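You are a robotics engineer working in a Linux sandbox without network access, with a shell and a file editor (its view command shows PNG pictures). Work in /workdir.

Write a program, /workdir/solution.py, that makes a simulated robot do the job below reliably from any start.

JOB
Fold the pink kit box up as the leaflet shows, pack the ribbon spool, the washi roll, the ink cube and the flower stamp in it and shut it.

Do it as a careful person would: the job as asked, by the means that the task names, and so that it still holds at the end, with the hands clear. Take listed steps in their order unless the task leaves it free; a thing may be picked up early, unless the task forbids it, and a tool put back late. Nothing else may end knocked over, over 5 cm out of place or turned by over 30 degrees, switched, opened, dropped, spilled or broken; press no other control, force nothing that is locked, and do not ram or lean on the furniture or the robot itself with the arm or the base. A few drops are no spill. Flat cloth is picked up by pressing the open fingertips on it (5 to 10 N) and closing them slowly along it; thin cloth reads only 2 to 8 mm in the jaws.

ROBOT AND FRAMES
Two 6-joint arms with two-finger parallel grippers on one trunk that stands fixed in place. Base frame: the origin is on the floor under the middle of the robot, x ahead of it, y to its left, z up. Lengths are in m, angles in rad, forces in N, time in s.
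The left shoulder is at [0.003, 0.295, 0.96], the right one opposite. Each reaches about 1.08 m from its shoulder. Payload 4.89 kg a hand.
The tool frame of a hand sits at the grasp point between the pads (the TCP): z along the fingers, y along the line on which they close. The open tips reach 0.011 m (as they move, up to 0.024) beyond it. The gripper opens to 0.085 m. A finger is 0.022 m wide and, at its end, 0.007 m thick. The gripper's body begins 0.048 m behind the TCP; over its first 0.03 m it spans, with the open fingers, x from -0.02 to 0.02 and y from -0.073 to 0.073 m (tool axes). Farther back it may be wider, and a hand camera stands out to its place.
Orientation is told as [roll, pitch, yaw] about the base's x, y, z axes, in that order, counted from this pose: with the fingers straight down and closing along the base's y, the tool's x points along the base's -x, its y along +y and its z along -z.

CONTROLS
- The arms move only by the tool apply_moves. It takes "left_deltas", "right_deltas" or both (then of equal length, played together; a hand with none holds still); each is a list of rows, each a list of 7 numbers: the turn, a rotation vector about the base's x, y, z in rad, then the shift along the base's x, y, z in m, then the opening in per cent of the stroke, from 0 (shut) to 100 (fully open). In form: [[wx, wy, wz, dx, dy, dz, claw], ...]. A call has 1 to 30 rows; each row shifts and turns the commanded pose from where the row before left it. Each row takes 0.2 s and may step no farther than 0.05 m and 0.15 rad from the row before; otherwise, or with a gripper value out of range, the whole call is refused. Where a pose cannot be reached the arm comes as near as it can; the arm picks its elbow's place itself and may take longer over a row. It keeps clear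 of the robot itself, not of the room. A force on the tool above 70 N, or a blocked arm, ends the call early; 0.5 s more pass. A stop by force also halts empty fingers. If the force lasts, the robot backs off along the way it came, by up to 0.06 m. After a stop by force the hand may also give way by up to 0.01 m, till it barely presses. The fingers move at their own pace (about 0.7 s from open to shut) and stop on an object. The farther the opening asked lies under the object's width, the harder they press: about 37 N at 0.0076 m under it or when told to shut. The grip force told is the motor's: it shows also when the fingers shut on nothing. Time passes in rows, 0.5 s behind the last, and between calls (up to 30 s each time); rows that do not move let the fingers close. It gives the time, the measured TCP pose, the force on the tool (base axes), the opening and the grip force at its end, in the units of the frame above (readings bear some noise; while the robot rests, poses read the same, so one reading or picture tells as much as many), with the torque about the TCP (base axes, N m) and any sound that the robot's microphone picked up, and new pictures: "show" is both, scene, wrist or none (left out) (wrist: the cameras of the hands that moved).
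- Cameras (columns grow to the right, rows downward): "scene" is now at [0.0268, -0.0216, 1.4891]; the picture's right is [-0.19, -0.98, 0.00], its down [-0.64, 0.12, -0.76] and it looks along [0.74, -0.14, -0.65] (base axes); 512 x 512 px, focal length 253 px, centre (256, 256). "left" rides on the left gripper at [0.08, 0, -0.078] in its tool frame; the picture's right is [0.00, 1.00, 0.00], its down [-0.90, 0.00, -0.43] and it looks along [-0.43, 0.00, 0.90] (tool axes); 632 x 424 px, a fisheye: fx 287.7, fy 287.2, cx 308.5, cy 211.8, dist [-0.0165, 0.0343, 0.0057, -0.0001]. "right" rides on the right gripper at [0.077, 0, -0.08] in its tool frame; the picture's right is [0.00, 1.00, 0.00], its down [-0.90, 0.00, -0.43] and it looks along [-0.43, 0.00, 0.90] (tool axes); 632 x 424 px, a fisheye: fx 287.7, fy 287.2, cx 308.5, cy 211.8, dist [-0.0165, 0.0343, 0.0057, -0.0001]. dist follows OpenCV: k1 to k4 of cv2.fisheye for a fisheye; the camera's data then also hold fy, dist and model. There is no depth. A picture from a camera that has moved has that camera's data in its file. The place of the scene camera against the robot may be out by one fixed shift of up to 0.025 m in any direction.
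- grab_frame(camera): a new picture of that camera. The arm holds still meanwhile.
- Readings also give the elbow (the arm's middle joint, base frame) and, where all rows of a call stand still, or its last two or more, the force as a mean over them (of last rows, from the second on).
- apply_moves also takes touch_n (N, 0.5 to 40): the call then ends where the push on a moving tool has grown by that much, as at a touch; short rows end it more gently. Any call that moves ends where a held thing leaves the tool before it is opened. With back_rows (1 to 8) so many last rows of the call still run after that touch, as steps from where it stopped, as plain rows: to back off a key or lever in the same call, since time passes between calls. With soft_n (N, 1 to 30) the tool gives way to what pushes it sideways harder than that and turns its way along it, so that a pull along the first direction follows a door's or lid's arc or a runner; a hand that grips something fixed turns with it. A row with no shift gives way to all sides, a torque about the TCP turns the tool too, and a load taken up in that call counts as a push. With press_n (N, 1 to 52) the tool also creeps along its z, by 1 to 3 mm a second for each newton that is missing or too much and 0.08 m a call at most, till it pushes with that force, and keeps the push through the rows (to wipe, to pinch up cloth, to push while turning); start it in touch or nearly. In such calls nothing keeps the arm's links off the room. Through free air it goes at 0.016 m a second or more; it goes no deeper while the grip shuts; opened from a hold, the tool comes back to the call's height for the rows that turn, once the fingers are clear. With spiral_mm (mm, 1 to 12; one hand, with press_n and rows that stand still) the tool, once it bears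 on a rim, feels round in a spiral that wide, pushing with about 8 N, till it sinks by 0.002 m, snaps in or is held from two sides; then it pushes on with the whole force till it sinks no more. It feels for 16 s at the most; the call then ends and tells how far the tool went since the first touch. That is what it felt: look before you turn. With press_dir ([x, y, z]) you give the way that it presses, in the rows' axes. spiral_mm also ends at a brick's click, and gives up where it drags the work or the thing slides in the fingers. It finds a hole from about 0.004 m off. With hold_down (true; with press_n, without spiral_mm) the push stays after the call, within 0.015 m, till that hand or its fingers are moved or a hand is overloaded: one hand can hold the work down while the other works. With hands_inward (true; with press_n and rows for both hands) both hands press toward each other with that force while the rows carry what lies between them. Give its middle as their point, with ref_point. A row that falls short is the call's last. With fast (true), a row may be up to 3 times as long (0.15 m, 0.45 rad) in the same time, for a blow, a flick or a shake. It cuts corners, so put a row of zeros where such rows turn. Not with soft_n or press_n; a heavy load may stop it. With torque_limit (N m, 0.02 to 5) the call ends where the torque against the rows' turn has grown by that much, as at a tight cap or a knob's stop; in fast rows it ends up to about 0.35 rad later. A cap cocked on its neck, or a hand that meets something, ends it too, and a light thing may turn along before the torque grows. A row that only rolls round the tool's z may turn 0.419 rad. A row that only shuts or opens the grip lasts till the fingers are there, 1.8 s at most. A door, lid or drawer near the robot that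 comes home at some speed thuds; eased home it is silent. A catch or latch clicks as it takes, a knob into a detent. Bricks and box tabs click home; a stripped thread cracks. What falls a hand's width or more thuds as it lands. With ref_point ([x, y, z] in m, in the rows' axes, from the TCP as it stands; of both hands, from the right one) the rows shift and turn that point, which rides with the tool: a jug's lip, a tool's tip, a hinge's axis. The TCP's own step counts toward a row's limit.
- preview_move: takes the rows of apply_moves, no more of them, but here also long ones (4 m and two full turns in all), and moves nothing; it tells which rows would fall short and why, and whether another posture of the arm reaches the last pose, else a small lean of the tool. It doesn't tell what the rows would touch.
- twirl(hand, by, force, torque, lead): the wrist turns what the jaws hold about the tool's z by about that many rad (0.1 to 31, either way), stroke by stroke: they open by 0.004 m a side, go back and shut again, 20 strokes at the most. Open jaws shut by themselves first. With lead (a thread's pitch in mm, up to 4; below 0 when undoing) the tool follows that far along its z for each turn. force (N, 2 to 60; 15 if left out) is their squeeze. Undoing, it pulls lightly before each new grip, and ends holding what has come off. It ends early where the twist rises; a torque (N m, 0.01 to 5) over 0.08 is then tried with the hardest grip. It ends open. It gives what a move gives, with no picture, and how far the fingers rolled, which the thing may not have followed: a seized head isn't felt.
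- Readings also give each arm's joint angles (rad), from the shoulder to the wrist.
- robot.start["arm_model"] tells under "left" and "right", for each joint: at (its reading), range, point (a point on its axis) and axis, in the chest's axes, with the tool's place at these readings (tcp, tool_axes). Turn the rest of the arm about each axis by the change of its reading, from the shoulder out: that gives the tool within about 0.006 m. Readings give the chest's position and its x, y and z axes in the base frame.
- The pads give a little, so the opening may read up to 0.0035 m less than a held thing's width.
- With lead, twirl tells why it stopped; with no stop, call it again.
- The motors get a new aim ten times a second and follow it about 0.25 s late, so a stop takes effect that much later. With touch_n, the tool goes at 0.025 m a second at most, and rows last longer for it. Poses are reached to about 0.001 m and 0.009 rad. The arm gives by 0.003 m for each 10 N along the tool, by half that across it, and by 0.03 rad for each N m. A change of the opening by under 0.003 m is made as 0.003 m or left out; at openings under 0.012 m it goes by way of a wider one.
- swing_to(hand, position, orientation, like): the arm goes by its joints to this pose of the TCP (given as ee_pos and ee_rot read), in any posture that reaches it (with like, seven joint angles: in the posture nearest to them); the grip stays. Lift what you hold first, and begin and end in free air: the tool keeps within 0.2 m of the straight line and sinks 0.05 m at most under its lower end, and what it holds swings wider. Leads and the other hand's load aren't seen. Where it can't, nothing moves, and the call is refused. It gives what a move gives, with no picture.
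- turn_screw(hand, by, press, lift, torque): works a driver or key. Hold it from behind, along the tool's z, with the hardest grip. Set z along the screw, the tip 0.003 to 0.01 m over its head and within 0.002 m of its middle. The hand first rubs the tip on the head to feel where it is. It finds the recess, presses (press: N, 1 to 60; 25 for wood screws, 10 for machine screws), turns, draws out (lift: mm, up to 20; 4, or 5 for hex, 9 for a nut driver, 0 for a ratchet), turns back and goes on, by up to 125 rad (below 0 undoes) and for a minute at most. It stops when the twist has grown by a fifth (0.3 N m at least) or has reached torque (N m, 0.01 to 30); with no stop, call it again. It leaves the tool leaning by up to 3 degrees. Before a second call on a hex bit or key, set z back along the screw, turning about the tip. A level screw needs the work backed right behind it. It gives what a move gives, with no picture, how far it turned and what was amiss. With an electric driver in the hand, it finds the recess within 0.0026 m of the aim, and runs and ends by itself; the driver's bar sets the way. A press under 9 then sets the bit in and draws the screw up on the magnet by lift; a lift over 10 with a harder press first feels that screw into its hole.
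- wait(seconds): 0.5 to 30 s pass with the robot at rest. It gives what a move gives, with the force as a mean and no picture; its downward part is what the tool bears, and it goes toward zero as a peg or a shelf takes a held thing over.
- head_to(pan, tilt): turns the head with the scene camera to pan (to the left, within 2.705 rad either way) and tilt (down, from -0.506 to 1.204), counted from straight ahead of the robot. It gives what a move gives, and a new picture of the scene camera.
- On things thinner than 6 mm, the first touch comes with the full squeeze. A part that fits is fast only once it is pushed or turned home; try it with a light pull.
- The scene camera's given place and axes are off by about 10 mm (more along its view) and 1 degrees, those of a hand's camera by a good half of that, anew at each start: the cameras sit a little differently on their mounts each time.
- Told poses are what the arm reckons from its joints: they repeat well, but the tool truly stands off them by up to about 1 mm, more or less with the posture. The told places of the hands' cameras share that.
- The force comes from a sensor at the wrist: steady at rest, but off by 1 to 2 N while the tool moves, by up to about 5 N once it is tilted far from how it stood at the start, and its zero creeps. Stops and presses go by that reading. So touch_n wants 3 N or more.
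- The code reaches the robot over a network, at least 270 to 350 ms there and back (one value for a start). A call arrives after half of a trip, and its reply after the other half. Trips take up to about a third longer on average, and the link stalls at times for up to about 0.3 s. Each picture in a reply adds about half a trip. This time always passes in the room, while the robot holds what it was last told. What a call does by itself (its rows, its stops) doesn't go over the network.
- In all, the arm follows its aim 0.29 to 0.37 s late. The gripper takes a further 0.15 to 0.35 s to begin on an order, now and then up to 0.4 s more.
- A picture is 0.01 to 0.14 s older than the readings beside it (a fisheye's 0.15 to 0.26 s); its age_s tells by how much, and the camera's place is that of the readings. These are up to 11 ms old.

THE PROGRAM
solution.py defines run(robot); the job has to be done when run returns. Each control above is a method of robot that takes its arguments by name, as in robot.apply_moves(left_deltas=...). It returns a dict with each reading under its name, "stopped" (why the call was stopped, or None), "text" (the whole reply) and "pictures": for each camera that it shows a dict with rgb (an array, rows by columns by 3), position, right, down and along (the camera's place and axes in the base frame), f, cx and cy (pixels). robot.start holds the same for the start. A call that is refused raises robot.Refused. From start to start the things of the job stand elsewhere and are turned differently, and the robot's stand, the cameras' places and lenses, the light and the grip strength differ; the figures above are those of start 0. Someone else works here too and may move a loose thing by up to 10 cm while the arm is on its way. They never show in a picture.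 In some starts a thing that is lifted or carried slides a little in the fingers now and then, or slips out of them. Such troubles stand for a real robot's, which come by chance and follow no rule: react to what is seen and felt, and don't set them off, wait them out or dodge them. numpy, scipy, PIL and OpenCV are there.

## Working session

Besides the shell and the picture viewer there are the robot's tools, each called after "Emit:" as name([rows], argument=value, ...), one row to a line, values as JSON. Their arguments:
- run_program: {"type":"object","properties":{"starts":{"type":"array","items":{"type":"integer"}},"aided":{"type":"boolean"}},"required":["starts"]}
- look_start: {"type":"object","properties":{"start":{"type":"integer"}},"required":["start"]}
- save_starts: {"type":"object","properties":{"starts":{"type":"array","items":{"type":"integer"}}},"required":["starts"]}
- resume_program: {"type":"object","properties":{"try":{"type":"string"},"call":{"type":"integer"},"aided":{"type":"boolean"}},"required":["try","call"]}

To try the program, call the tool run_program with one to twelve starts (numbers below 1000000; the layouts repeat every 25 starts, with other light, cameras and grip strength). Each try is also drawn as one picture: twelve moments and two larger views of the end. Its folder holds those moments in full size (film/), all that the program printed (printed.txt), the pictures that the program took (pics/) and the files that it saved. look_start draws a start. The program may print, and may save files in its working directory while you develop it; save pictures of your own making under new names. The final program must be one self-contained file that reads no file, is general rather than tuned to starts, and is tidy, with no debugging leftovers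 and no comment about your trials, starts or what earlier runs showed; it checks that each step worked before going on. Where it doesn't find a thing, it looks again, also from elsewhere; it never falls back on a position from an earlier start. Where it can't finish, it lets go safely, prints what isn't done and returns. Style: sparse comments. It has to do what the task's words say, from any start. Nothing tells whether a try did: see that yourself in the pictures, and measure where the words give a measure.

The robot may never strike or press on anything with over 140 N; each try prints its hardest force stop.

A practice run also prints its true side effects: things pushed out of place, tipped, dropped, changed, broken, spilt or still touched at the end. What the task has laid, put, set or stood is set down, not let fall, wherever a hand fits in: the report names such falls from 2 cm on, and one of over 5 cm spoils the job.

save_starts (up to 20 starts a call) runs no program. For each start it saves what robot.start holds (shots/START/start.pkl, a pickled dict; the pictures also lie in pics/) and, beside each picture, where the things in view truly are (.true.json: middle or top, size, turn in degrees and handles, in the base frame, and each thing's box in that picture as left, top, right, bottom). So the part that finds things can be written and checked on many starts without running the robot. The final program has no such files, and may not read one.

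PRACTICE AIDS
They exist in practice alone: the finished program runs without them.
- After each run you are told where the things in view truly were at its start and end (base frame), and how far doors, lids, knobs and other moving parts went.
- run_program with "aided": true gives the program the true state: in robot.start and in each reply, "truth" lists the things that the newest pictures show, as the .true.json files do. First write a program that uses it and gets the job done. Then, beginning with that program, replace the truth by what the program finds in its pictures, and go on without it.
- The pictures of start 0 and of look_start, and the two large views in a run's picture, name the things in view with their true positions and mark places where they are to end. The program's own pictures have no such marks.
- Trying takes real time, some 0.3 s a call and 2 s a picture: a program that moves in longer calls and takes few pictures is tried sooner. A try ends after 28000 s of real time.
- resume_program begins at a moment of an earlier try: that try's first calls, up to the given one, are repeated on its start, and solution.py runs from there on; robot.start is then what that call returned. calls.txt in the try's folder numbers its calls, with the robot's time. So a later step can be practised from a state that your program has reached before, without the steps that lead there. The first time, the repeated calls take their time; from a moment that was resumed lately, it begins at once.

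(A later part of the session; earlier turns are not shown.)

```bash
cd /workdir && cat src/30_motion.py src/35_steps.py
```

```text
# ---------------------------------------------------------------- moving the hands

NOTHING = np.zeros((0, 4))


class Failed(Exception):
    """The job cannot go on."""


class Setback(Exception):
    """A step has to be broken off and begun again."""


def between(a, b, share):
    spin = Rotation.from_matrix(b[1] @ a[1].T).as_rotvec()
    return a[0] + share * (b[0] - a[0]), turn(spin, share) @ a[1], b[2]


def angle_between(a, b):
    return math.acos(min(max((np.sum(a[1] * b[1]) - 1) / 2, -1), 1))


def shifted(pose, step, width=None):
    return pose[0] + step, pose[1], pose[2] if width is None else width


def backed(pose, distance, width=None):
    return shifted(pose, -distance * pose[1][:, 2], width)


def shoulder(hand):
    return SHOULDER * [1, 1 if hand == "left" else -1, 1]


def ease(hand, pose):
    """Room left to the arm's limits, scaled like a clearance in m; negative when out of reach."""
    posture = arm_posture(hand, pose[0], pose[1])
    if posture is None:
        return -1.0
    joints, spare, _ = posture
    return min(1.5 * (spare - 0.003), 0.15 * min((joints - JOINT_LOW).min(), (JOINT_HIGH - joints).min()) - 0.006)


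def path_ease(hand, poses, least=0.0):
    """The least ease along the poses; -1 if it falls below `least` or the wrist would have to unwind."""
    worst = 0.02
    for pose in poses:
        worst = min(worst, ease(hand, pose))
        if worst < least:
            return -1.0
    rolls = [arm_posture(hand, *pose[:2])[0][5] for pose in poses]
    return worst if np.all(np.abs(np.diff(rolls)) < np.pi) else -1.0


class Arms:
    def __init__(self, robot):
        self.robot = robot
        self.state = dict(robot.start)
        self.aim = {hand: self.measured(hand) for hand in HANDS}
        self.load = {hand: NOTHING for hand in HANDS}
        self.clicks = 0

    def call(self, name, **arguments):
        reply = getattr(self.robot, name)(**arguments)
        self.state.update(reply)
        self.clicks += "".join(re.findall("heard:.*", reply["text"])).count("click")
        return reply

    def measured(self, hand):
        axes = Rotation.from_euler("xyz", self.state[hand + "_ee_rot"]).as_matrix() @ DOWN
        return np.array(self.state[hand + "_ee_pos"]), axes, min(self.opening(hand), 85.0)

    def opening(self, hand):
        return self.state[hand + "_gripper_width"] / MM

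    def force(self, hand):
        return np.array(self.state[hand + "_wrist_force"])

    def holds(self, hand):
        return self.state[hand + "_finger_force"] > 8 and self.opening(hand) > self.aim[hand][2] + 0.5

    def balls(self, hand):
        return body_balls(hand, *self.aim[hand], 0.02)

    def steps(self, hand, way, pace):
        """Cuts a list of poses into steps of at most `pace` mm."""
        poses = []
        for a, b in zip([self.aim[hand]] + list(way), way):
            count = int(np.ceil(max(np.linalg.norm(b[0] - a[0]) / MM / pace, angle_between(a, b) / 0.13, 1e-3)))
            poses += [between(a, b, (i + 1) / count) for i in range(count)]
        return poses

    def rows(self, hand, poses):
        return [[*Rotation.from_matrix(b[1] @ a[1].T).as_rotvec().tolist(), *(b[0] - a[0]).tolist(),
                 float(np.clip(b[2] / 0.85, 0, 100))] for a, b in zip([self.aim[hand]] + poses, poses)]

    def move(self, hand, way, pace=45.0, show="none", carrying=False, **options):
        """Runs one hand through the poses; gives the reason if it was stopped on the way."""
        poses = self.steps(hand, way, pace)
        while poses:
            batch, poses = poses[:30], poses[30:]
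            stopped = self.call("apply_moves", **{hand + "_deltas": self.rows(hand, batch)},
                                show="none" if poses else show, **options)["stopped"]
            self.aim[hand] = batch[-1]
            if stopped or "press_n" in options:
                self.aim[hand] = self.measured(hand)[:2] + (batch[-1][2],)
            if stopped and "left the tool" in stopped and not (carrying or len(self.load[hand])):
                row = int(re.search(r"row (\d+)", stopped).group(1))
                poses = self.steps(hand, batch[min(row, len(batch) - 1):] + poses, pace)
            elif stopped:
                return stopped

    def move_both(self, goals):
        stopped = self.call("apply_moves", show="none",
                            **{hand + "_deltas": self.rows(hand, [goal]) for hand, goal in goals.items()})["stopped"]
        for hand, goal in goals.items():
            self.aim[hand] = self.measured(hand)[:2] + (goal[2],) if stopped else goal
        return stopped

    def route(self, hand, goal, clearance, floor, margin):
        """A way through free air: out of the present pose, across, and into the goal."""
        start, other = self.aim[hand], self.balls(OTHER[hand])
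        if gap(body_balls(hand, *goal), other) < margin:
            return None
        (yaw0, lean0), (yaw1, lean1) = yaw_and_lean(start[1]), yaw_and_lean(goal[1])
        roll = arm_posture(hand, *goal[:2])[0][5] - arm_posture(hand, *start[:2], 0.02)[0][5]
        roll *= 1 if hand == "left" else -1
        spin = roll + wrap(yaw1 - yaw0 - roll)

        def room(pose):
            balls = np.vstack([body_balls(hand, *pose, 0.02), carried(self.load[hand], *pose[:2])])
            return min(gap(balls, other) - margin, clearance(balls))

        tight = [(pose, min(room(pose), 0.012) - 0.003) for pose in (start, goal)]

        def slack(pose):
            if ease(hand, pose) < -0.002:
                return -1.0
            return room(pose) - min(near + 0.15 * np.linalg.norm(pose[0] - end[0]) for end, near in tight + [(pose, 0.012)])

        inward = unit((shoulder(hand) - (start[0] + goal[0]) / 2) * [1, 1, 0])
        best, best_slack = None, -0.01
        for bow, height, axial in itertools.product((0.0, 0.08, 0.18), (0.06, 0.085, 0.12, 0.18, 0.25), (False, True)):
            ends = []
            for point, axes, _ in (start, goal):
                up = -axes[:, 2] if axial else Z
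                ends.append(point + up * max(floor + height - point[2], 0) / max(up[2], 0.5))
            count = int(max(np.linalg.norm(ends[1] - ends[0]) + 2 * bow, 0.01) / 0.04 + 1)
            count = max(count, int(np.hypot(spin, np.linalg.norm(lean1 - lean0)) / 0.125) + 1)
            way = [(ends[0] + s * (ends[1] - ends[0]) + inward * bow * np.sin(np.pi * s),
                    attitude(yaw0 + s * spin, lean0 + s * (lean1 - lean0)), goal[2] if s else start[2])
                   for s in np.linspace(0, 1, count + 1)] + [goal]
            probes = [between(start, way[0], s) for s in (0.25, 0.5, 0.75)] + way[:-1]
            probes += [between(way[-2], goal, s) for s in (0.25, 0.5, 0.75)]
            least = 1.0
            for pose in probes:
                least = min(least, slack(pose))
                if least <= best_slack:
                    break
            if least >= 0:
                return way
            if least > best_slack:
                best, best_slack = way, least
        return best


# ---------------------------------------------------------------- the folds (poses in the box's frame)

# `path` samples the working hand's way; `footing` has to lie on the table.
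Work = collections.namedtuple("Work", "cost path footing data")
Hold = collections.namedtuple("Hold", "room key path footing")
MIDDLE = (0, 0, 0)
WALL_TOP = (0, -63.3, 51)
FENCE = "fence"


def ring(degrees):
    return np.cos(rad(degrees)), np.sin(rad(degrees))


def finger_yaw(direction, finger):
    """The tool yaw that puts this finger (-1, 1) on the side of the given direction."""
    return np.arctan2(-finger * direction[0], finger * direction[1])


def tip_pose(point, yaw, lean=(0, 0), width=0.0, finger=0):
    """Tool pose with the tip of one finger (-1, 1), or the middle between both, at a point (mm)."""
    axes = attitude(yaw, lean)
    return (np.asarray(point, float) - axes @ [0, finger * width / 2, tip_depth(width)]) * MM, axes, width


def hinged(pose, name, folds):
    """The pose as it is carried along with a panel when the creases are folded."""
    rotation, shift = panel_frames(folds)[name]
    return rotation @ pose[0] + shift * MM, rotation @ pose[1], pose[2]


def on_panel(name, folds, point):
    rotation, shift = panel_frames(folds)[name]
    return rotation @ point + shift


def edge_pose(crease, out, finger, reach, height):
    """One finger outside a panel, the tip of its pad `reach` out from the crease and `height` up."""
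    return tip_pose(crease + out * reach + Z * height, finger_yaw(out, finger), 0.09 * out[:2], 60.0, finger)


def lift_edge(job, hand, at, length, force, angle, curl=0.0):
    """Presses a pad against the edge of a flat panel and takes the panel up by friction."""
    arms, start = job.arms, at(length + 6, 0)
    job.travel(hand, job.box.put(at(length + 6, 5)))
    touched = job.go(hand, [at(length + 6, -4)], pace=0.7, touch_n=3)
    level = (arms.measured(hand)[0] - job.box.put(start)[0])[2] / MM - 0.6
    REP(job, hand, 'touch %.1f' % level)
    if not touched:
        raise Setback("the finger did not find the table")
    out = unit(job.box.way(at(1, 0)[0] - at(0, 0)[0]))
    free, reach, push = arms.force(hand) @ out, length, 0.0
    for _ in range(5):
        reach -= min(5.0, (force - push) / 2.2)
        job.go(hand, [at(reach, level)], pace=3)
        push = arms.force(hand) @ out - free
        REP(job, hand, 'in')
        if push > force - 1.5:
            break
    radius, arc = length - force / 2.2, []
    for a in np.degrees(np.r_[np.arange(1.7, 30, 1.7), np.arange(32, rad(angle) * radius, 3.5)] / radius):
        (c, s), chord = ring(a), radius - curl * a / angle
        arc.append(at(reach - radius + chord * c, level + (chord + 1) * s))
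    job.go(hand, arc, pace=9)
    REP(job, hand, 'arc')


class Step:
    """A piece of the job: ways to work it, spots to hold the card at meanwhile, and the folds that it leaves.

    `sweeps` are folds passed on the way; `mishaps` are those in which a failed attempt may end.
    """
    spots, sweeps, mishaps, result, scenery = [], [], [], {}, []
    focus, attempts = MIDDLE, 5

    def card(self):
        return np.unique(np.vstack([Box(MIDDLE, 0, folds).balls() for folds in self.scenery]).round(4), axis=0)

    def holds(self):
        """Ways to stand the shut fingers on the spots, the roomiest first."""
        card, holds = self.card(), []
        for spot in [(*spot, CARD)[:3] for spot in self.spots]:
            near = card[np.linalg.norm(card[:, :3] / MM - spot, axis=1) > 25]
            twists = (0, 180) if spot == WALL_TOP else (0, 180, 40, -40, 140, -140)
            for key in itertools.product(rad(range(0, 360, 30)), (0.3, 0.55, 0.8), rad(twists)):
                bearing, size, twist = key
                lean = heading(bearing)
                middle = spot + 11 * abs(np.cos(twist)) * (Z * np.sin(size) - lean * np.cos(size))
                pose = tip_pose(middle + 2 * Z, bearing + twist, size * lean[:2])
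                balls = tool_balls(*pose)
                far = balls[np.linalg.norm(balls[:, :3] - pose[0], axis=1) > 0.06]
                room = min((far[:, 2] - far[:, 3]).min() - 0.015, gap(balls, near) - 0.002)
                if room > 0:
                    holds.append(Hold(room, (spot, key), [pose, shifted(pose, 0.05 * Z)], spot))
        return sorted(holds, key=lambda hold: -hold.room)

    def is_done(self, job, view, folds):
        return all(job.box.folds.get(name) == angle for name, angle in self.result.items())


class Crease(Step):
    """Folds a flat panel right over, so that it springs back to `rest`."""

    def __init__(self, label, name, length, stations, spots, peak, rest):
        self.label, self.name, self.length, self.spots, self.peak = label, name, length, spots, peak
        self.result, self.mishaps = {name: rest}, [{name: a} for a in (0, 25, 50)]
        self.sweeps = [{name: a} for a in (130, 170)]
        _, (x, y), out, _ = PANELS[name]
        self.works, self.focus = [], (0, np.mean(spots, axis=0)[1], 0)
        for finger, (rank, station) in itertools.product((-1, 1), enumerate(stations)):
            point = np.array([x, y, 0.0]) + np.abs(np.cross(out, Z)) * station
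            at = functools.partial(edge_pose, point, out, finger)
            path = [at(length + 6, 0), at(length + 6, 70), at(0, 45), at(-0.6 * length, 4), at(-0.6 * length, 70)]
            self.works.append(Work(0.001 * rank, path, point + out * (length + 10), at))

    def perform(self, job, hand, at):
        radius = 0.6 * self.length
        lift_edge(job, hand, at, self.length, 12, 65)
        job.go(hand, [at(radius * c + HALF * s, HALF + radius * s - HALF * c)
                      for c, s in map(ring, np.linspace(90, self.peak, 5))], pace=8)
        REP(job, hand, 'over')
        job.arms.call("wait", seconds=6.5)
        back = [at((radius + 3) * c + 4 * s, 4 + (radius + 3) * s) for c, s in map(ring, np.linspace(self.peak - 10, 80, 4))]
        job.go(hand, back + [at(22, 36), at(22, 62)], pace=15)


class Ear(Step):
    """Takes an ear between the jaws as in a fork and turns it round its crease."""
    spots, peak = [(0, 100), (0, 150), (0, 200), (0, -100), (0, -140)], 152

    def __init__(self, kind, side):
        self.label, self.side, self.end = f"turn a {kind} in", side, -1 if kind == "front ear" else 1
        self.result, self.mishaps = {(kind, side): 86}, [{(kind, side): a} for a in (0, 45)]
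        self.sweeps = [{(kind, side): a} for a in (45, 135)]
        self.works = [Work(0.0, [self.ready(yaw, 24), self.ready(yaw, 65)]
                           + [self.fork(yaw, a) for a in np.linspace(0, self.peak, 8)], MIDDLE, yaw) for yaw in rad([90, 270])]

    def fork(self, yaw, angle, width=6.0, height=24.0, outward=0.0):
        c, s = ring(angle)
        point = (self.side * (81.6 + outward - 38 * s), self.end * (63.4 + 38 * c), height)
        return tip_pose(point, yaw + self.side * self.end * rad(angle), width=width)

    def ready(self, yaw, height):
        return self.fork(yaw, 0, 44.0, height, 6.0)

    def perform(self, job, hand, yaw):
        at = functools.partial(self.fork, yaw)
        job.travel(hand, job.box.put(self.ready(yaw, 65)))
        job.go(hand, [self.ready(yaw, 24)] + [at(0)] * 5, pace=25)
        job.go(hand, [at(a) for a in np.linspace(7, self.peak, 23)])
        REP(job, hand, 'peak')
        job.arms.call("wait", seconds=5)
        job.go(hand, [at(a) for a in np.linspace(self.peak, 90, 10)] + [at(88, 22.0)] * 3 + [at(88, 22.0, 75)], pace=25)


class FrontWall(Step):
    """Raises the front wall, rolls its upper half over the ears and presses the tabs home."""
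    label, spots, length = "roll the front wall over and lock its tabs", [(0, 45), (0, 25), (0, 10), (0, 0)], 102.4
    result = {"front": 90, "top": 90, "inner": 90, ("side", -1): 89, ("side", 1): 89, ("front ear", -1): 90, ("front ear", 1): 90}
    mishaps = [dict(zip(("front", "top", "inner"), folds)) for folds in ((0, 0, 0), (29, 24, 1), (54, 40, 10), (54, 55, 50))]
    sweeps = [{"top": a, "inner": a} for a in (20, 45, 65)]

    def __init__(self):
        self.works, self.clicks = [], 0
        for finger in (-1, 1):
            path = [self.outside(finger, r, z) for r, z in ((self.length + 6, 0), (50, 80), (0, 115))]
            path += [self.astride(finger, y, z) for y, z in ((-178, 45), (-41, 80), (-41, 14))]
            self.works.append(Work(0.0, path, (0, -179, 0), finger))

    @staticmethod
    def outside(finger, reach, height):
        return edge_pose(-66.6 * Y, -Y, finger, reach, height)

    @staticmethod
    def astride(finger, y, z, width=32.0):
        return tip_pose((0, y, z), finger_yaw(-Y, finger), width=width, finger=-finger)

    def perform(self, job, hand, finger):
        at, on = functools.partial(self.outside, finger), functools.partial(self.astride, finger)

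        def middle(z, width=0.0):
            return tip_pose((0, WALL_TOP[1], z), finger_yaw(-Y, finger), width=width)

        if job.box.folds.get("front", 0) < 15:
            lift_edge(job, hand, at, self.length, 9.5, 60, curl=9)
            job.go(hand, [at(25, 86), at(-8, 84)], pace=10)
            job.go(hand, [at(40, 80), at(95, 62), at(95, 95)], pace=20)
            REP(job, hand, 'raised', True)
            job.go(hand, [on(-178, 100)], pace=30)
        else:
            job.travel(hand, job.box.put(on(-178, 100)))
        job.go(hand, [on(-178, 45)], pace=30)
        job.go(hand, [on(-155, 48), on(-125, 70), on(-100, 79), on(-78, 80)], pace=10)
        job.go(hand, [on(-62, 76), on(-50, 67), on(-42, 57), on(-41, 50), on(-41, 25), on(-38, 10), on(-38, 4.5)], pace=5)
        REP(job, hand, 'down')
        job.arms.clicks = 0
        for width in (26.0, 20.0, 15.0):
            job.go(hand, [on(-68.5 + width, 4.5, width)] * 3)
        job.go(hand, [middle(4.5)] * 3)
        REP(job, hand, 'pinch', True)
        job.go(hand, [middle(6, 24.0)] * 4 + [middle(60, 24.0)] + [middle(60)] * 4 + [middle(53)], pace=15)
        job.go(hand, [middle(35)], pace=3)
        REP(job, hand, 'pressed')
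        job.go(hand, [middle(75)], pace=10)
        self.clicks = job.arms.clicks

    def is_done(self, job, view, folds):
        return self.clicks > 0 and super().is_done(job, view, folds)


FLOOR_SPOTS = [(x, y) for x in (-45, 0, 45) for y in (-20, -8, 10)]


class LiftLid(Step):
    """Lifts lid and back wall off the table by a wing, so that a finger fits under them."""
    label, spots, focus = "lift the lid off the table", FLOOR_SPOTS, (0, 100, 0)
    result, mishaps, sweeps = {"back": 24}, [{"back": 0}], [{"back": 55}]

    def __init__(self):
        self.works = [Work(0.0, [self.pinch(grip, 0, 40, 50)] + [self.pinch(grip, a, 40) for a in (0, 30, 55)]
                           + [self.pinch(grip, 30, 40, 50)], MIDDLE, grip)
                      for grip in itertools.product((-1, 1), rad([90, 270]), rad([30, 45]))]

    @staticmethod
    def pinch(grip, angle, width=0.0, away=0.0):
        side, yaw, slant = grip
        pose = backed(tip_pose((77 * side, 176, 18), yaw, (0, slant), width), away * MM)
        return hinged(pose, "lid", {"back": angle, "lid": angle / 9})

    def perform(self, job, hand, grip):
        at = functools.partial(self.pinch, grip)
        job.travel(hand, job.box.put(at(0, 40, 50)))
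        job.go(hand, [at(0, 40)] + [at(0)] * 5, pace=20)
        job.go(hand, [at(a) for a in range(5, 56, 5)])
        job.arms.call("wait", seconds=4)
        job.go(hand, [at(a) for a in np.linspace(50, 30, 4)] + [at(30, 40)] * 3 + [at(30, 40, 50)])


class BackWall(Step):
    """Sweeps the back wall upright from behind the lid."""
    label, spots, focus = "raise the back wall", FLOOR_SPOTS + [WALL_TOP], (0, 50, 0)
    result, mishaps = {"back": 52, "lid": 13}, [{"back": 24, "lid": 0}]
    sweeps = [{"back": 90, "lid": a} for a in (0, 15, 30)]
    angles = ((14, 0), (26, 0), (38, 0), (50, 1), (62, 3), (74, 6), (84, 12), (89, 20), (90, 30))

    def __init__(self):
        self.works = []
        for yaw, slant in itertools.product(rad([90, 270]), (0.5, 0.7)):
            way = [self.behind(yaw, slant, {"back": back, "lid": lid}) for back, lid in self.angles]
            way.insert(0, shifted(way[0], 0.02 * Y))
            self.works.append(Work(0.0, way, MIDDLE, way))

    @staticmethod
    def behind(yaw, slant, folds):
        """The shut fingers behind the lid's far edge, or on its outside once it leans forward."""
        _, along, face = panel_frames(folds)["lid"][0].T
        shaft, front = Y * np.sin(slant) + Z * np.cos(slant), Z * np.sin(slant) - Y * np.cos(slant)
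        corner = on_panel("lid", folds, [0, 237.6, 0]) - 16 * (shaft if face @ shaft > 0 else along)
        return tip_pose(corner - 11 * front, yaw, (0, slant))

    def perform(self, job, hand, way):
        job.travel(hand, job.box.put(way[0]))
        job.go(hand, way[1:], pace=12)
        job.arms.call("wait", seconds=7)
        job.go(hand, way[-2:3:-1], pace=15)


class Shut(Step):
    """Sweeps the lid over from behind, tucks the flap in with the other hand and presses the lid home."""
    label = "tuck the flap in and shut the lid"
    result = {"back": 88, "lid": 92, "flap": 88, ("back ear", -1): 90, ("back ear", 1): 90}
    mishaps = ([{"back": 53, "lid": a, "flap": 74} for a in (13, 28, 42, 55)]
               + [{"back": 86, "lid": a, "flap": 85} for a in (70, 80)])
    sweeps = [{"back": 89, "lid": a} for a in (0, 30, 50)]
    sweep = ((48, 5, 108), (58, 12, 108), (68, 18, 104), (78, 24, 98), (85, 30, 92), (89, 38, 82), (89, 47, 73), (90, 55), (90, 62))
    fence_corner = np.array([0, -68.5, 38])

    def __init__(self):
        self.works = [Work(0.0, [self.astride(finger, *a) for a in self.sweep + ((90, 90),)], MIDDLE, finger) for finger in (-1, 1)]

    def holds(self):
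        """Ways to stand the open fingers against the outside of the front wall."""
        front = Y * np.cos(0.6) + Z * np.sin(0.6)
        poses = [tip_pose(self.fence_corner - 11 * front, yaw, (0, -0.6), 85.0) for yaw in rad([90, 270])]
        return [Hold(0.02, (FENCE, i), [pose, backed(pose, 0.03), self.tuck(pose, 62, 60)], MIDDLE) for i, pose in enumerate(poses)]

    def tuck(self, fence, lid, flap, down=26.0):
        corner = on_panel("flap", {"back": 89.5, "lid": lid, "flap": flap}, [0, 237.6 + down, 0])
        return shifted(fence, (corner - self.fence_corner) * MM)

    @staticmethod
    def astride(finger, back, lid, reach=None):
        """One open finger on the lid; without `reach` the other one stands against the back wall."""
        c, s = ring(back + lid - 90)
        slant = min(rad(180 - back - lid) + np.arcsin((16.6 * s - 1.9 * c + HALF) / 85), rad(46))
        if reach is None:
            return tip_pose((0, 68.5, 33), finger_yaw(-Y, finger), (0, slant), 85.0, -finger)
        thickness = max(0.0, 7 * np.cos(slant + rad(back + lid - 90)))
        point = on_panel("lid", {"back": back, "lid": lid}, [0, 114.7 + reach, -thickness])
        return tip_pose(point, finger_yaw(-Y, finger), (0, slant), 85.0, finger)

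    def perform(self, job, hand, finger):
        arms, other, fence = job.arms, job.holder, job.hold.path[0]
        at, tuck = functools.partial(self.astride, finger), functools.partial(self.tuck, fence)
        way = [at(*a) for a in self.sweep]
        job.travel(hand, job.box.put(shifted(way[0], 0.02 * Y)))
        job.go(hand, way, pace=10)
        REP(job, hand, 'swept', True)
        free = arms.force(hand)

        def check():
            REP(job, hand, 'shutting')
            if np.linalg.norm(arms.force(hand) - free) > 10:
                job.release()
                job.go(hand, way[:2:-1], pace=12)
                raise Setback("the lid met the rim of the box")

        job.go(other, [shifted(fence, (8 * Z - 32 * Y) * MM), shifted(tuck(62, 63), -0.016 * Y)], pace=12)
        job.go(other, [tuck(62, a) for a in np.linspace(63, 104, 5)], pace=6)
        REP(job, other, 'tucked', True)
        for lid, flap, down in ((66, 104, 26), (70, 103, 23), (75, 101, 14)):
            arms.move_both({hand: job.box.put(at(90, lid)), other: job.box.put(tuck(lid, flap, down))})
            check()
        job.go(hand, [at(90, 77.5)])
        check()
        job.release()
        job.go(hand, [at(90, 84)], pace=3)
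        check()
        job.go(hand, [at(90, 90), at(90, 94)], pace=3)
        REP(job, hand, 'shut', True)
        arms.call("wait", seconds=5)
        job.go(hand, [shifted(at(90, 90), (z * Z + 4 * Y) * MM) for z in (8, 25, 60)], pace=10)
```

```bash
cd /workdir && cat src/37_pack.py src/40_job.py
```

```text
# ---------------------------------------------------------------- packing

class Item:
    """One of the goods: where the middle of its top was last seen, and the way its length lies."""

    def __init__(self, good, top, yaw=0.0):
        self.good, self.top, self.yaw = good, np.array(top), yaw

    def balls(self):
        good = self.good
        steps = np.array(list(itertools.product((-1.0, 0.0, 1.0), repeat=2)))
        if good.round:
            steps /= np.maximum(np.linalg.norm(steps, axis=1, keepdims=True), 1)
        centres = np.c_[steps * [good.length / 2 - 8, good.width / 2 - 8], np.full(9, -8.0)]
        return np.c_[Box(self.top, self.yaw).world(centres), np.full(9, 8 * MM)]

    def grip(self, spin, lean, play=0.0):
        """The jaws round it, turned by `spin` from its length and leant about their own line."""
        good = self.good
        width = good.length if abs(math.sin(spin)) > 0.5 else good.width
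        axes, middle = attitude(self.yaw + spin, lean * heading(self.yaw + spin)[:2]), good.height / 2 + 1
        beyond = (middle - 3 - 11 * abs(math.sin(lean))) / math.cos(lean)
        return self.top + (Z * (middle - good.height) + axes[:, 2] * (beyond - tip_depth(width))) * MM, axes, width + play


class Pack(Step):
    """Each attempt takes the next of the goods to its place in the box, or else to a spot nearer to it."""
    label, attempts = "pack the goods", 14
    leans = (0.0, -0.2, 0.2, -0.4, 0.4, -0.55, 0.55, -0.7, 0.7)

    def __init__(self):
        self.packed = []
        self.works = [Work(0.0, [tip_pose((*good.slot, z), yaw, width=46.0) for good in GOODS for z in (6, 90)], MIDDLE, None)
                      for yaw in rad([90, 270])]

    def transfers(self, job, item, goals):
        """Ways to take the item to one of the goals, as (score, hand, spin, lean, goal)."""
        others = np.vstack([other.balls() for other in job.items if other is not item] + [job.box.balls()])

        def room(hand, pose):
            least = path_ease(hand, [pose, shifted(pose, 0.07 * Z)], 0.003)
            if least < 0:
                return least
            balls = body_balls(hand, *pose)
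            return min(least, job.table.room_to_walls(balls), 3 * (gap(balls, others) + 0.002))

        for hand, lean, spin in itertools.product(HANDS, self.leans, rad(range(0, 360, 30 if item.good.round else 90))):
            least = room(hand, item.grip(spin, lean, 14))
            if least > 0:
                for cost, goal in goals(spin):
                    both = min(least, room(hand, goal.grip(spin, lean, 6)))
                    if both > 0:
                        swing = angle_between(item.grip(spin, lean), goal.grip(spin, lean))
                        yield min(both, 0.012) - 0.02 * abs(lean) - 0.001 * swing - cost, hand, spin, lean, goal

    def plan(self, job, item):
        good, box = item.good, job.box

        def slots(spin):
            top = box.world([*good.slot, CARD + good.height])
            return [(0.0, Item(good, top, box.yaw + side * np.pi / 2 - spin)) for side in (-1, 1)]

        def stopovers(spin):
            return [(0.05 * np.linalg.norm(spot - box.place), Item(good, spot + good.height * MM * Z, yaw - spin))
                    for spot in spots for yaw in rad(range(0, 360, 45))]

        best = max(self.transfers(job, item, slots), key=lambda way: way[0], default=None)
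        if best is None:
            spots = job.bare_spots()[:4]
            best = max(self.transfers(job, item, stopovers), key=lambda way: way[0], default=None)
        if best is None:
            raise Setback(f"no hand can take the {good.name}")
        return best[1:]

    def perform(self, job, *_):
        item = next(item for item in job.items if item not in self.packed)
        job.find(item)
        hand, spin, lean, goal = self.plan(job, item)
        LOG('pack', item.good.name, hand, round(spin, 2), lean, job.box.local(goal.top).round())
        self.pick_up(job, hand, item, spin, lean)
        self.set_down(job, hand, goal.grip(spin, lean), goal)
        item.top, item.yaw = goal.top, goal.yaw

    @staticmethod
    def pick_up(job, hand, item, spin, lean):
        arms, name = job.arms, item.good.name
        job.travel(hand, shifted(item.grip(spin, lean, 14), 0.07 * Z))
        top, yaw = item.top, item.yaw
        if not job.sight(job.picture(hand), item, 0.03) or np.linalg.norm(item.top - top) > 0.008:
            raise Setback(f"the {name} has been moved")
        item.yaw = yaw + np.clip(wrap(4 * (item.yaw - yaw)) / 4, -0.2, 0.2)
        arms.move(hand, [shifted(item.grip(spin, lean, 14), 0.025 * Z)])
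        arms.move(hand, [item.grip(spin, lean, 14)], pace=5, touch_n=5)
        point, axes, _ = arms.aim[hand]
        high = (point - item.grip(spin, lean)[0])[2]
        REP(job, hand, 'at %s %.1f' % (name, high / MM))
        if high > 0.009:
            raise Setback(f"a finger came down on the {name}")
        pose = point + (0.002 if high > 0.001 else 0.0) * Z, axes, item.grip(spin, lean, -5)[2]
        arms.move(hand, [pose] * 5)
        REP(job, hand, 'grip')
        arms.load[hand] = np.c_[(item.balls()[:, :3] - point) @ axes, item.balls()[:, 3]]
        if arms.move(hand, [shifted(pose, 0.035 * Z)], pace=12) or not arms.holds(hand):
            raise Setback(f"the {name} did not stay in the fingers")

    @staticmethod
    def set_down(job, hand, pose, goal):
        arms, width = job.arms, pose[2]
        pose = shifted(pose, 0.0, job.arms.aim[hand][2])
        job.travel(hand, shifted(pose, 0.07 * Z))
        for aside in (0, 6, 11):
            above = shifted(pose, job.box.way(aside * np.sign(goal.good.slot[1]) * Y))
            if arms.move(hand, [shifted(above, 0.026 * Z)], pace=15) or not arms.holds(hand):
                raise Setback(f"the {goal.good.name} slipped on the way")
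            arms.move(hand, [shifted(above, -0.008 * Z)], pace=3, touch_n=3)
            REP(job, hand, 'down %.1f' % ((arms.aim[hand][0] - pose[0])[2] / MM))
            if (arms.aim[hand][0] - pose[0])[2] < 0.013:
                break
        pose = shifted(arms.aim[hand], 0.0, width + 6)
        arms.load[hand] = NOTHING
        arms.move(hand, [pose] * 4 + [shifted(pose, 0.07 * Z)], pace=15)

    def is_done(self, job, view, folds):
        self.packed = []
        for item in job.items:
            probe = Item(item.good, job.box.world([0, 0, CARD + item.good.height]))
            if job.sight(view, probe, 0.08) and np.all(abs(job.box.local(probe.top)[:2]) < [80, 65]):
                item.top, item.yaw = probe.top, probe.yaw
                if np.all(abs(job.box.local(item.top)[:2]) < [47, 33]):
                    self.packed.append(item)
        return len(self.packed) == len(GOODS)


def job_stages():
    """The steps in stages; within a stage their order is free."""
    base, lid = [(0, 50), (0, -50), (0, 0)], [(0, 125), (0, 160), (0, 225), (-30, 130), (30, 130)]
    stages = [
        [Crease("stand a side up", ("side", side), WALL, (0, -30, 30), base, 150, 82) for side in (-1, 1)],
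        [Ear(kind, side) for kind in ("front ear", "back ear") for side in (-1, 1)],
        [FrontWall()],
        [Crease("fold a wing of the lid", ("wing", side), 40, (195,), lid, 160, 90) for side in (-1, 1)]
        + [Crease("fold the lid's flap", "flap", 39.4, (0, -40, 40), lid, 140, 74)],
        [LiftLid()], [BackWall()], [Pack()], [Shut()],
    ]
    after = {}
    for stage in stages:
        before = after
        after = dict(collections.ChainMap(*[step.result for step in stage], before))
        for step in stage:
            step.scenery = [before, after] + [{**after, **sweep} for sweep in step.sweeps]
    return stages


# ---------------------------------------------------------------- the job

LEVEL = 0.74  # first guess of the table's height
CAMERA, SIGHT = np.array([0.08, 0.0, -0.08]), unit([-0.2, 0.0, 0.98])
Plan = collections.namedtuple("Plan", "room hand work hold")


def towards_arm(hand, point):
    return unit((shoulder(hand) - point) * [1, 1, 0])


class Job:
    def __init__(self, robot):
        self.arms = Arms(robot)
        self.mounts = {name: np.zeros(6) for name in MOUNT_PLAY}
        self.stages = job_stages()
        self.box = self.table = self.holder = self.hold = None
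        self.items, self.wary = [], True

    # -- getting about

    def clearance(self):
        card = self.box.balls()

        def room(balls):
            if self.table is None:
                return gap(balls, card)
            return min(gap(balls, card), self.table.room(balls))

        return room

    def park(self, hand):
        way = -towards_arm(hand, self.box.place) @ turn(Z, rad(-15 if hand == "left" else 15))
        point = (shoulder(hand) + 0.46 * way) * [1, 1, 0] + (self.box.place[2] + 0.23) * Z
        _, axes, width = self.arms.aim[hand]
        goals = [(point, attitude(yaw_and_lean(axes)[0] + a), width) for a in (0, 0.6, -0.6)]
        self.travel(hand, max(goals, key=lambda goal: min(ease(hand, goal), 0.02)), make_room=False)

    def travel(self, hand, goal, make_room=True):
        make_room = make_room and self.holder is None
        way = self.arms.route(hand, goal, self.clearance(), self.box.place[2], 0.025 if make_room else 0.0)
        if way is None and make_room:
            self.park(OTHER[hand])
            return self.travel(hand, goal, False)
        if way is None:
            raise Setback(f"no free way for the {hand} hand")
        stopped = self.arms.move(hand, way)
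        if stopped:
            raise Setback(stopped)
        self.arms.aim[hand] = self.arms.measured(hand)[:2] + (goal[2],)

    def go(self, hand, poses, **options):
        """Runs a hand through poses of the box's frame; tells whether it ended at a touch."""
        stopped = self.arms.move(hand, [self.box.put(pose) for pose in poses], **options)
        if stopped and "touch_n" not in options:
            raise Setback(stopped)
        return bool(stopped)

    def back_off(self):
        """Sets down and lets go whatever the hands have, and draws them back from the table."""
        arms = self.arms
        for hand in sorted(HANDS, key=lambda hand: hand == self.holder):
            if len(arms.load[hand]) and arms.holds(hand):
                arms.move(hand, [shifted(arms.aim[hand], (self.box.place - arms.aim[hand][0]) * Z)], pace=5, touch_n=3)
            arms.load[hand] = NOTHING
            pose = shifted(arms.aim[hand], 0.0, min(arms.aim[hand][2] + 12, 85.0))
            if hand == self.holder:
                self.release()
            elif self.box and pose[0][2] < self.box.place[2] + 0.13:
                arms.move(hand, [pose] * 3 + [backed(pose, 0.06)], pace=15)

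    # -- looking

    def picture(self, camera):
        return View(camera, self.arms.call("grab_frame", camera=camera)["pictures"][camera], self.mounts)

    def vantage(self, hand, target, distance, yaw=None, lean=0.0):
        """The cost and pose of a view of the target from above, as near to this yaw and lean as can be."""
        yaw = yaw_and_lean(self.arms.aim[hand][1])[0] if yaw is None else yaw
        clearance = self.clearance()
        choices = itertools.product(rad(range(-180, 180, 20)), np.arange(0, 0.8, 0.15), (0.0, -0.8, 0.8))
        for cost, spin, size, aside in sorted((0.3 * abs(a) + abs(b - lean) + 0.2 * abs(c), a, b, c) for a, b, c in choices):
            axes = attitude(yaw + spin, size * (turn(Z, aside) @ towards_arm(hand, target))[:2])
            pose = target - axes @ (CAMERA + distance * SIGHT), axes, 0.0
            if ease(hand, pose) > 0.01:
                balls = body_balls(hand, *pose)
                if clearance(balls) > 0.015 and (self.holder is None or gap(balls, self.arms.balls(self.holder)) > 0.02):
                    return cost, pose
        return np.inf, None

    def look(self, target, hand=None, distance=0.28, yaw=None, lean=0.0):
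        """A picture of the target from a free hand, the given one unless the other has a much better view."""
        views = [(*self.vantage(free, target, distance, yaw, lean), free) for free in HANDS if free != self.holder]
        cost, pose, hand = min(views, key=lambda view: view[0] - 0.7 * (view[2] == hand))
        if pose is None and self.holder:
            self.release()
            return self.look(target, hand, distance, yaw, lean)
        if pose is None:
            raise Setback("no hand can bring its camera there")
        self.travel(hand, pose)
        return self.picture(hand)

    def find_blank(self):
        for pan in (None, 0.0, 0.6, -0.6):
            if pan is not None:
                for hand in HANDS:
                    self.park(hand)
                self.arms.call("head_to", pan=pan, tilt=0.75)
            view = self.picture("scene")
            ahead = 0.8 * unit(view.axes[:, 2] * [1, 1, 0]) + LEVEL * Z
            score, self.box = search_box(view, Box(ahead, 0), rad(range(0, 360, 6)), 0.55, 0.008)
            if score > 0.05:
                return
        raise Setback("the pink blank is not in sight")

    def feel_level(self, hand):
        spot = self.box.place + 0.05 * towards_arm(hand, self.box.place)
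        pose = tip_pose(spot / MM + CARD * Z, yaw_and_lean(self.arms.aim[hand][1])[0])
        self.travel(hand, shifted(pose, 0.02 * Z))
        self.arms.move(hand, [shifted(pose, 0.008 * Z)], pace=3, touch_n=3) or self.arms.move(
            hand, [shifted(pose, -0.015 * Z)], pace=0.8, touch_n=3)
        self.box.place[2] += (self.arms.measured(hand)[0] - pose[0])[2]
        self.arms.move(hand, [shifted(pose, 0.05 * Z)])

    def survey(self):
        """Finds the blank, calibrates the cameras on it, maps the table and finds the goods."""
        self.find_blank()
        hands = sorted(HANDS, key=lambda hand: -np.linalg.norm(self.box.place - shoulder(hand)))
        middle, views = self.box.world(50 * Y), []
        aside = 0.11 * np.cross(Z, unit(middle * [1, 1, 0]))
        for hand in hands:
            self.park(OTHER[hand])
            ahead = -towards_arm(hand, middle)
            for spin, step, lean in ((-90, 1, 0.0), (0, -1, 0.45), (90, -1, 0.0), (170, 1, 0.3)):
                _, pose = self.vantage(hand, middle + step * aside, 0.32, math.atan2(ahead[1], ahead[0]) + rad(spin), lean)
                self.travel(hand, pose)
                views.append(self.picture(hand))
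        _, box = search_box(views[0], self.box, self.box.yaw + rad(np.arange(-9, 10, 1.5)), 0.06, 0.004)
        self.box, _ = fit_box(views, box, (14, 8, 4), level=0.02, calibrate=True)
        SEEN(self, 'survey0', self.box, [round(discord(view, self.box), 2) for view in views])
        if max(discord(view, self.box) for view in views) > 0.25:
            raise Setback("the pictures of the blank do not agree")
        self.feel_level(hands[1])
        self.park(hands[1])
        views.append(self.picture("scene"))
        self.box, _ = fit_box(views, self.box, (8, 4, 3), calibrate=True)
        self.table = Table(views, self.box)
< truncated lines 303-320 >
...view.name, box, 'doubt %.1f discord %.2f' % (doubt, discord(view, box)), FIT['faults'])
            if doubt < 1.5 and discord(view, box) < 0.15:
                self.box = believed.moved(box.place, box.yaw)
                return box.folds

    def inspect(self, focus, hand=None, choices=({},)):
        """Looks at the box, from elsewhere again if need be; gives the picture and the measured folds."""
        for distance, yaw in ((0.28, None), (0.33, self.box.yaw), (0.33, self.box.yaw + np.pi / 2), (0.4, None)):
            view = self.look(self.box.world(focus), hand, distance, yaw)
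            folds = self.locate(view, list(choices))
            if folds is not None:
                return view, folds
            self.release()
            self.park(OTHER[view.name])
            hand = None
        raise Failed("the box cannot be made out in the pictures")

    def confirm(self, hand):
        """Makes sure by a picture from close by that the box has stayed where it was."""
        if self.wary:
            view = self.picture(hand)
            box, doubt = fit_box([view], self.box, shift=0.005)
            SEEN(self, 'confirm %s' % hand, box, 'doubt %.1f apart %.1f discord %.2f' % (doubt, box.apart(self.box), discord(view, self.box)))
            if box.apart(self.box) > 3.5 + doubt or discord(view, self.box) > 0.35:
                raise Setback("the box has been moved")

    def sight(self, view, item, span):
        """Updates the item's place from a picture, if it shows the item within `span` of it."""
        for _ in range(2):
            score, top = spot_good(view, item.good, item.top, span, self.table.spans)
            if score < 0.45:
                LOG('   not seen', item.good.name, round(score, 2))
                return False
            inside = np.all(abs(self.box.local(top)[:2]) < [82, 67])
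            floor = CARD * MM if inside else TRAY_FLOOR * (self.table.distance(top[None])[0] < 0)
            item.top, span = np.r_[top[:2], self.box.place[2] + floor + item.good.height * MM], 0.02
        if not item.good.round:
            item.top, item.yaw = square_up(view, item.good, item.top)
        ITEM(self, item, score)
        return True

    def find(self, item):
        """Looks for an item where it was last seen, then all along the table."""
        middle = self.box.place + (self.table.back / 2 - self.table.depth(self.box.place)) * self.table.inward
        places = [item.top] + [middle + self.table.along * step for step in (0, -0.2, -0.4, 0.2, 0.4)]
        for place in places:
            probe = Item(item.good, np.r_[place[:2], item.top[2]])
            if self.table.spans(probe.top[None])[0]:
                view = self.look(probe.top, distance=0.26)
                if self.sight(view, probe, 0.25):
                    if np.linalg.norm((probe.top - place)[:2]) > 0.06:
                        view = self.look(probe.top, view.name, 0.26)
                    for other in self.items:
                        other.top = probe.top if other is item else other.top
                        self.sight(view, other, 0.06)
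                    return
        raise Failed(f"the {item.good.name} is not to be found")

    def bare_spots(self):
        """Free spots of the table round the box, the nearest first."""
        spots = np.array([self.box.place + radius * heading(bearing)
                          for radius in (0.17, 0.21, 0.25, 0.3) for bearing in rad(range(0, 360, 20))])
        card = self.box.world(self.box.points() * [1, 1, 0])
        return spots[(self.table.distance(spots) > 0.05) & (self.table.depth(spots) > 0.06) & (cdist(spots, card).min(1) > 0.07)]

    # -- planning

    def ways(self, step, box, margin):
        """The step's works that a hand reaches with the box at this place."""
        for work, hand in itertools.product(step.works, HANDS):
            if self.table.depth(box.world(work.footing)) > 0.008 + margin:
                path = [box.put(pose) for pose in work.path]
                room = path_ease(hand, path, margin)
                if room > 0:
                    yield room, hand, work, path

    def choose(self, step, box, margin=0.003, quick=False):
        """The best pairing of a work with a hold for the other hand; any that will do if `quick`."""
        @functools.cache
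        def stand(hand, index):
            hold = step.holds[index]
            path = [box.put(pose) for pose in hold.path]
            room = path_ease(hand, path, margin) if self.table.depth(box.world(hold.footing)) > 0.015 + margin else -1.0
            balls = body_balls(hand, *path[0]) if room > 0 else None
            return min(room, hold.room, self.table.room(balls) - margin) if room > 0 else room, balls

        best = Plan(-1.0, None, None, None)
        ways = sorted(self.ways(step, box, margin), key=lambda way: way[2].cost - way[0])
        for room, hand, work, path in ways[:6] if quick else ways:
            swept = np.vstack([body_balls(hand, *pose) for pose in path])
            room = min(room, self.table.room(swept) - margin)
            if room > 0 and not step.holds:
                return Plan(room, hand, work, None)
            for index, hold in enumerate(step.holds if room > 0 else []):
                kept = self.holder == OTHER[hand] and hold.key == self.hold.key
                cost = work.cost + (0.0 if kept else 0.005)
                if min(room, hold.room) - cost > best.room:
                    own, balls = stand(OTHER[hand], index)
                    if own > 0 and min(room, own) - cost > best.room:
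                        least = min(room, own, gap(balls, swept) - 0.006)
                        if least > 0 and least - cost > best.room:
                            best = Plan(least - cost, hand, work, hold)
                            if quick:
                                return best
        return best if best.hand else None

    def foresee(self, possible):
        """How many of the coming steps pass the test, before a stage is held up."""
        count = 0
        for stage in self.stages:
            passed = sum(bool(possible(step)) for step in stage)
            count += passed
            if passed < len(stage):
                break
        return count

    def haul_grips(self):
        for side, yaw, slant in itertools.product((-1, 1), rad([90, 270]), (0.0, -0.3, 0.3, -0.55, 0.55)):
            fold = self.box.folds.get(("side", side), 0)
            if fold > 60:
                pose = tip_pose((81.6 * side, -20 * slant, 24), yaw, (0, slant))
                pose = hinged(pose, ("side", side), {("side", side): fold - 90 - 2 * (fold < 85)})
                if gap(tool_balls(*pose[:2], 26), self.box.folded({("side", side): 0}).moved(MIDDLE, 0).balls()) > 0.003:
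                    yield pose

    def haul_way(self, goal, grips, footprint):
        """A hand, its grip on a standing side and the places through which it can slide the box to the goal."""
        start, spin = self.box, wrap(goal.yaw - self.box.yaw)
        shares = np.linspace(0, 1, int(np.linalg.norm(goal.place - start.place) / 0.012 + abs(spin) / 0.06) + 8)
        need = min(0.012, self.table.distance(start.world(footprint)).min() - 0.001)
        for bow, sway, lead in itertools.product((0.0, 0.04, 0.08), (0.0, 0.06, -0.06), (0.0, 0.3, -0.3)):
            places = []
            for share in shares:
                swell = np.sin(np.pi * share)
                place = start.place + (share + lead * swell) * (goal.place - start.place)
                places.append(Box(place + swell * (sway * self.table.along - bow * self.table.inward), start.yaw + (share - lead * swell) * spin))
            if all(self.table.depth(box.place) > 0.05 and self.table.distance(box.world(footprint)).min() >= need for box in places):
                options = [(path_ease(hand, [box.put(grip) for box in places], 0.003) - 0.005 * np.linalg.norm(yaw_and_lean(grip[1])[1]), hand, grip)
                           for hand in HANDS for grip in grips]
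                for room, hand, grip in sorted(options, key=lambda option: -option[0]):
                    if room > -0.5 and min(self.table.room(body_balls(hand, *box.put(grip))) for box in places) > 0.005:
                        return hand, grip, places

    def better_place(self):
        """The haul to a place where as many of the coming steps as possible can be done."""
        table, footprint, grips = self.table, self.box.points()[::2] * [1, 1, 0], list(self.haul_grips())
        edge = self.box.place - table.depth(self.box.place) * table.inward
        square = math.atan2(table.inward[1], table.inward[0])
        goals = []
        for depth, step, spin, half in itertools.product((0.095, 0.115, 0.135, 0.155, 0.18, 0.21), np.arange(-0.3, 0.31, 0.03),
                                                         rad([0, -12, 12, -25, 25, -40, 40]), (0, np.pi)):
            goal = self.box.moved(edge + depth * table.inward + step * table.along, square + spin + half)
            if goal.apart(self.box) > 10 and table.distance(goal.world(footprint)).min() > 0.015:
                hope = self.foresee(lambda step: next(self.ways(step, goal, 0.01), None))
                reach = max(np.linalg.norm(goal.place - shoulder(hand)) for hand in HANDS)
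                goals.append((hope, reach + 0.1 * abs(spin) + 0.04 * abs(wrap(goal.yaw - self.box.yaw)) + 0.1 * abs(step), goal))
        best, most, trials = None, 0, 0
        for hope, _, goal in sorted(goals, key=lambda entry: (-entry[0], entry[1])):
            if hope <= most or trials > 80:
                break
            way = self.haul_way(goal, grips, footprint)
            trials += bool(way)
            count = way and self.foresee(lambda step: self.choose(step, goal, 0.008, quick=True))
            if way and count > most:
                best, most = way, count
        LOG('haul', len(goals), 'goals', trials, 'trials', most, 'of', sum(map(len, self.stages)), best and (best[0], best[2][-1].place.round(3), round(np.degrees(wrap(best[2][-1].yaw))), round(np.degrees(best[2][-1].yaw - self.box.yaw))))
        return best

    # -- working

    def reposition(self):
        """Slides the box by a standing side to where the hands can get at it."""
        self.release()
        way = self.better_place()
        if way is None:
            raise Failed("the hands cannot get at the box")
        hand, grip, places = way
        self.park(OTHER[hand])
        self.travel(hand, self.box.put(backed(grip, 0.05, 26.0)))
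        self.confirm(hand)
        self.go(hand, [shifted(grip, 0.0, 26.0)] + [grip] * 6, pace=20)
        REP(self, hand, 'pinched', True)
        self.arms.move(hand, [box.put(shifted(grip, 0.003 * Z)) for box in places] + [places[-1].put(grip)], pace=15, carrying=True)
        REP(self, hand, 'hauled', True)
        pose = shifted(self.arms.aim[hand], 0.0, 26.0)
        reached = min(places, key=lambda box: np.linalg.norm(box.put(grip)[0] - pose[0]) + 0.1 * angle_between(box.put(grip), pose))
        self.box = self.box.moved(reached.place, reached.yaw)
        self.arms.move(hand, [pose] * 4 + [backed(pose, 0.055)], pace=20)
        self.inspect(40 * Y, hand)

    def press_way(self, hand):
        """Down and a little towards the arm, whose give would otherwise drive the tips outward."""
        return unit(-Z - 0.2 * -towards_arm(hand, self.arms.aim[hand][0]))

    def take_hold(self, hand, hold):
        if self.holder == hand and hold.key == self.hold.key:
            return
        self.release()
        pose, hover = hold.path[:2]
        self.travel(hand, self.box.put(hover))
        self.confirm(hand)
        if hold.key[0] == FENCE:
            self.go(hand, [pose], pace=10)
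        else:
            self.go(hand, [shifted(pose, 0.004 * Z)], pace=25)
            self.arms.move(hand, [self.arms.aim[hand]] * 8, press_n=28, hold_down=True, press_dir=self.press_way(hand).tolist())
        self.holder, self.hold = hand, hold
        REP(self, hand, 'hold')
        if hold.key[0] != FENCE and self.arms.force(hand)[2] < 15:
            raise Setback("the card is not held down")
        self.confirm(hand)

    def release(self):
        hand, self.holder = self.holder, None
        if hand and self.hold.key[0] == FENCE:
            self.arms.move(hand, [backed(self.arms.aim[hand], 0.04)], pace=10)
        elif hand:
            self.arms.move(hand, [shifted(self.arms.aim[hand], -0.028 * self.press_way(hand))], pace=14)
            self.arms.aim[hand] = self.arms.measured(hand)[:2] + (0.0,)

    def attempt(self, step, plan):
        """Works one step and looks at what came of it."""
        LOG('== t%.0f' % self.arms.state['time'], step.label, plan.hand, round(plan.room, 4), plan.hold and (plan.hold.key[0], np.round(plan.hold.key[1], 2)))
        before, choices = self.box, [{}]
        try:
            if plan.hold:
                self.take_hold(OTHER[plan.hand], plan.hold)
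            else:
                self.release()
            choices = [step.result] + step.mishaps
            step.perform(self, plan.hand, plan.work.data)
        except Setback as reason:
            LOG('SETBACK', reason)
            self.back_off()
        view, folds = self.inspect(step.focus, plan.hand, choices)
        self.wary = choices != [{}] or self.box.apart(before) > 2.5
        return choices != [{}] and step.is_done(self, view, folds)

    def work(self):
        tries = collections.Counter()
        while self.stages:
            CHECKPOINT(self)
            plans = ((step, self.choose(step, self.box)) for step in self.stages[0])
            step, plan = next((pair for pair in plans if pair[1]), (None, None))
            tries[step] += 1
            if tries[step] > (step.attempts if step else 8):
                raise Failed("it went wrong time and again")
            try:
                if step is None:
                    self.reposition()
                elif self.attempt(step, plan):
                    self.stages[0].remove(step)
                    self.stages = [stage for stage in self.stages if stage]
            except Setback as reason:
                LOG('SETBACK outer', reason)
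                self.back_off()
                self.wary = False
                self.inspect(40 * Y)


def run(robot):
    job = Job(robot)
    try:
        for remaining in (2, 1, 0):
            try:
                job.survey()
                break
            except Setback as reason:
                LOG('SETBACK survey', reason)
                if not remaining:
                    raise
                job.back_off()
        job.work()
    except (Failed, Setback, robot.Refused) as reason:
        LOG(traceback.format_exc())
        print(f"Stopped: {reason}. Not done: " + "; ".join(step.label for stage in job.stages for step in stage) + ".")
    with contextlib.suppress(Setback, robot.Refused):
        job.back_off()
        for hand in HANDS:
            job.park(hand)
    END(job)
```

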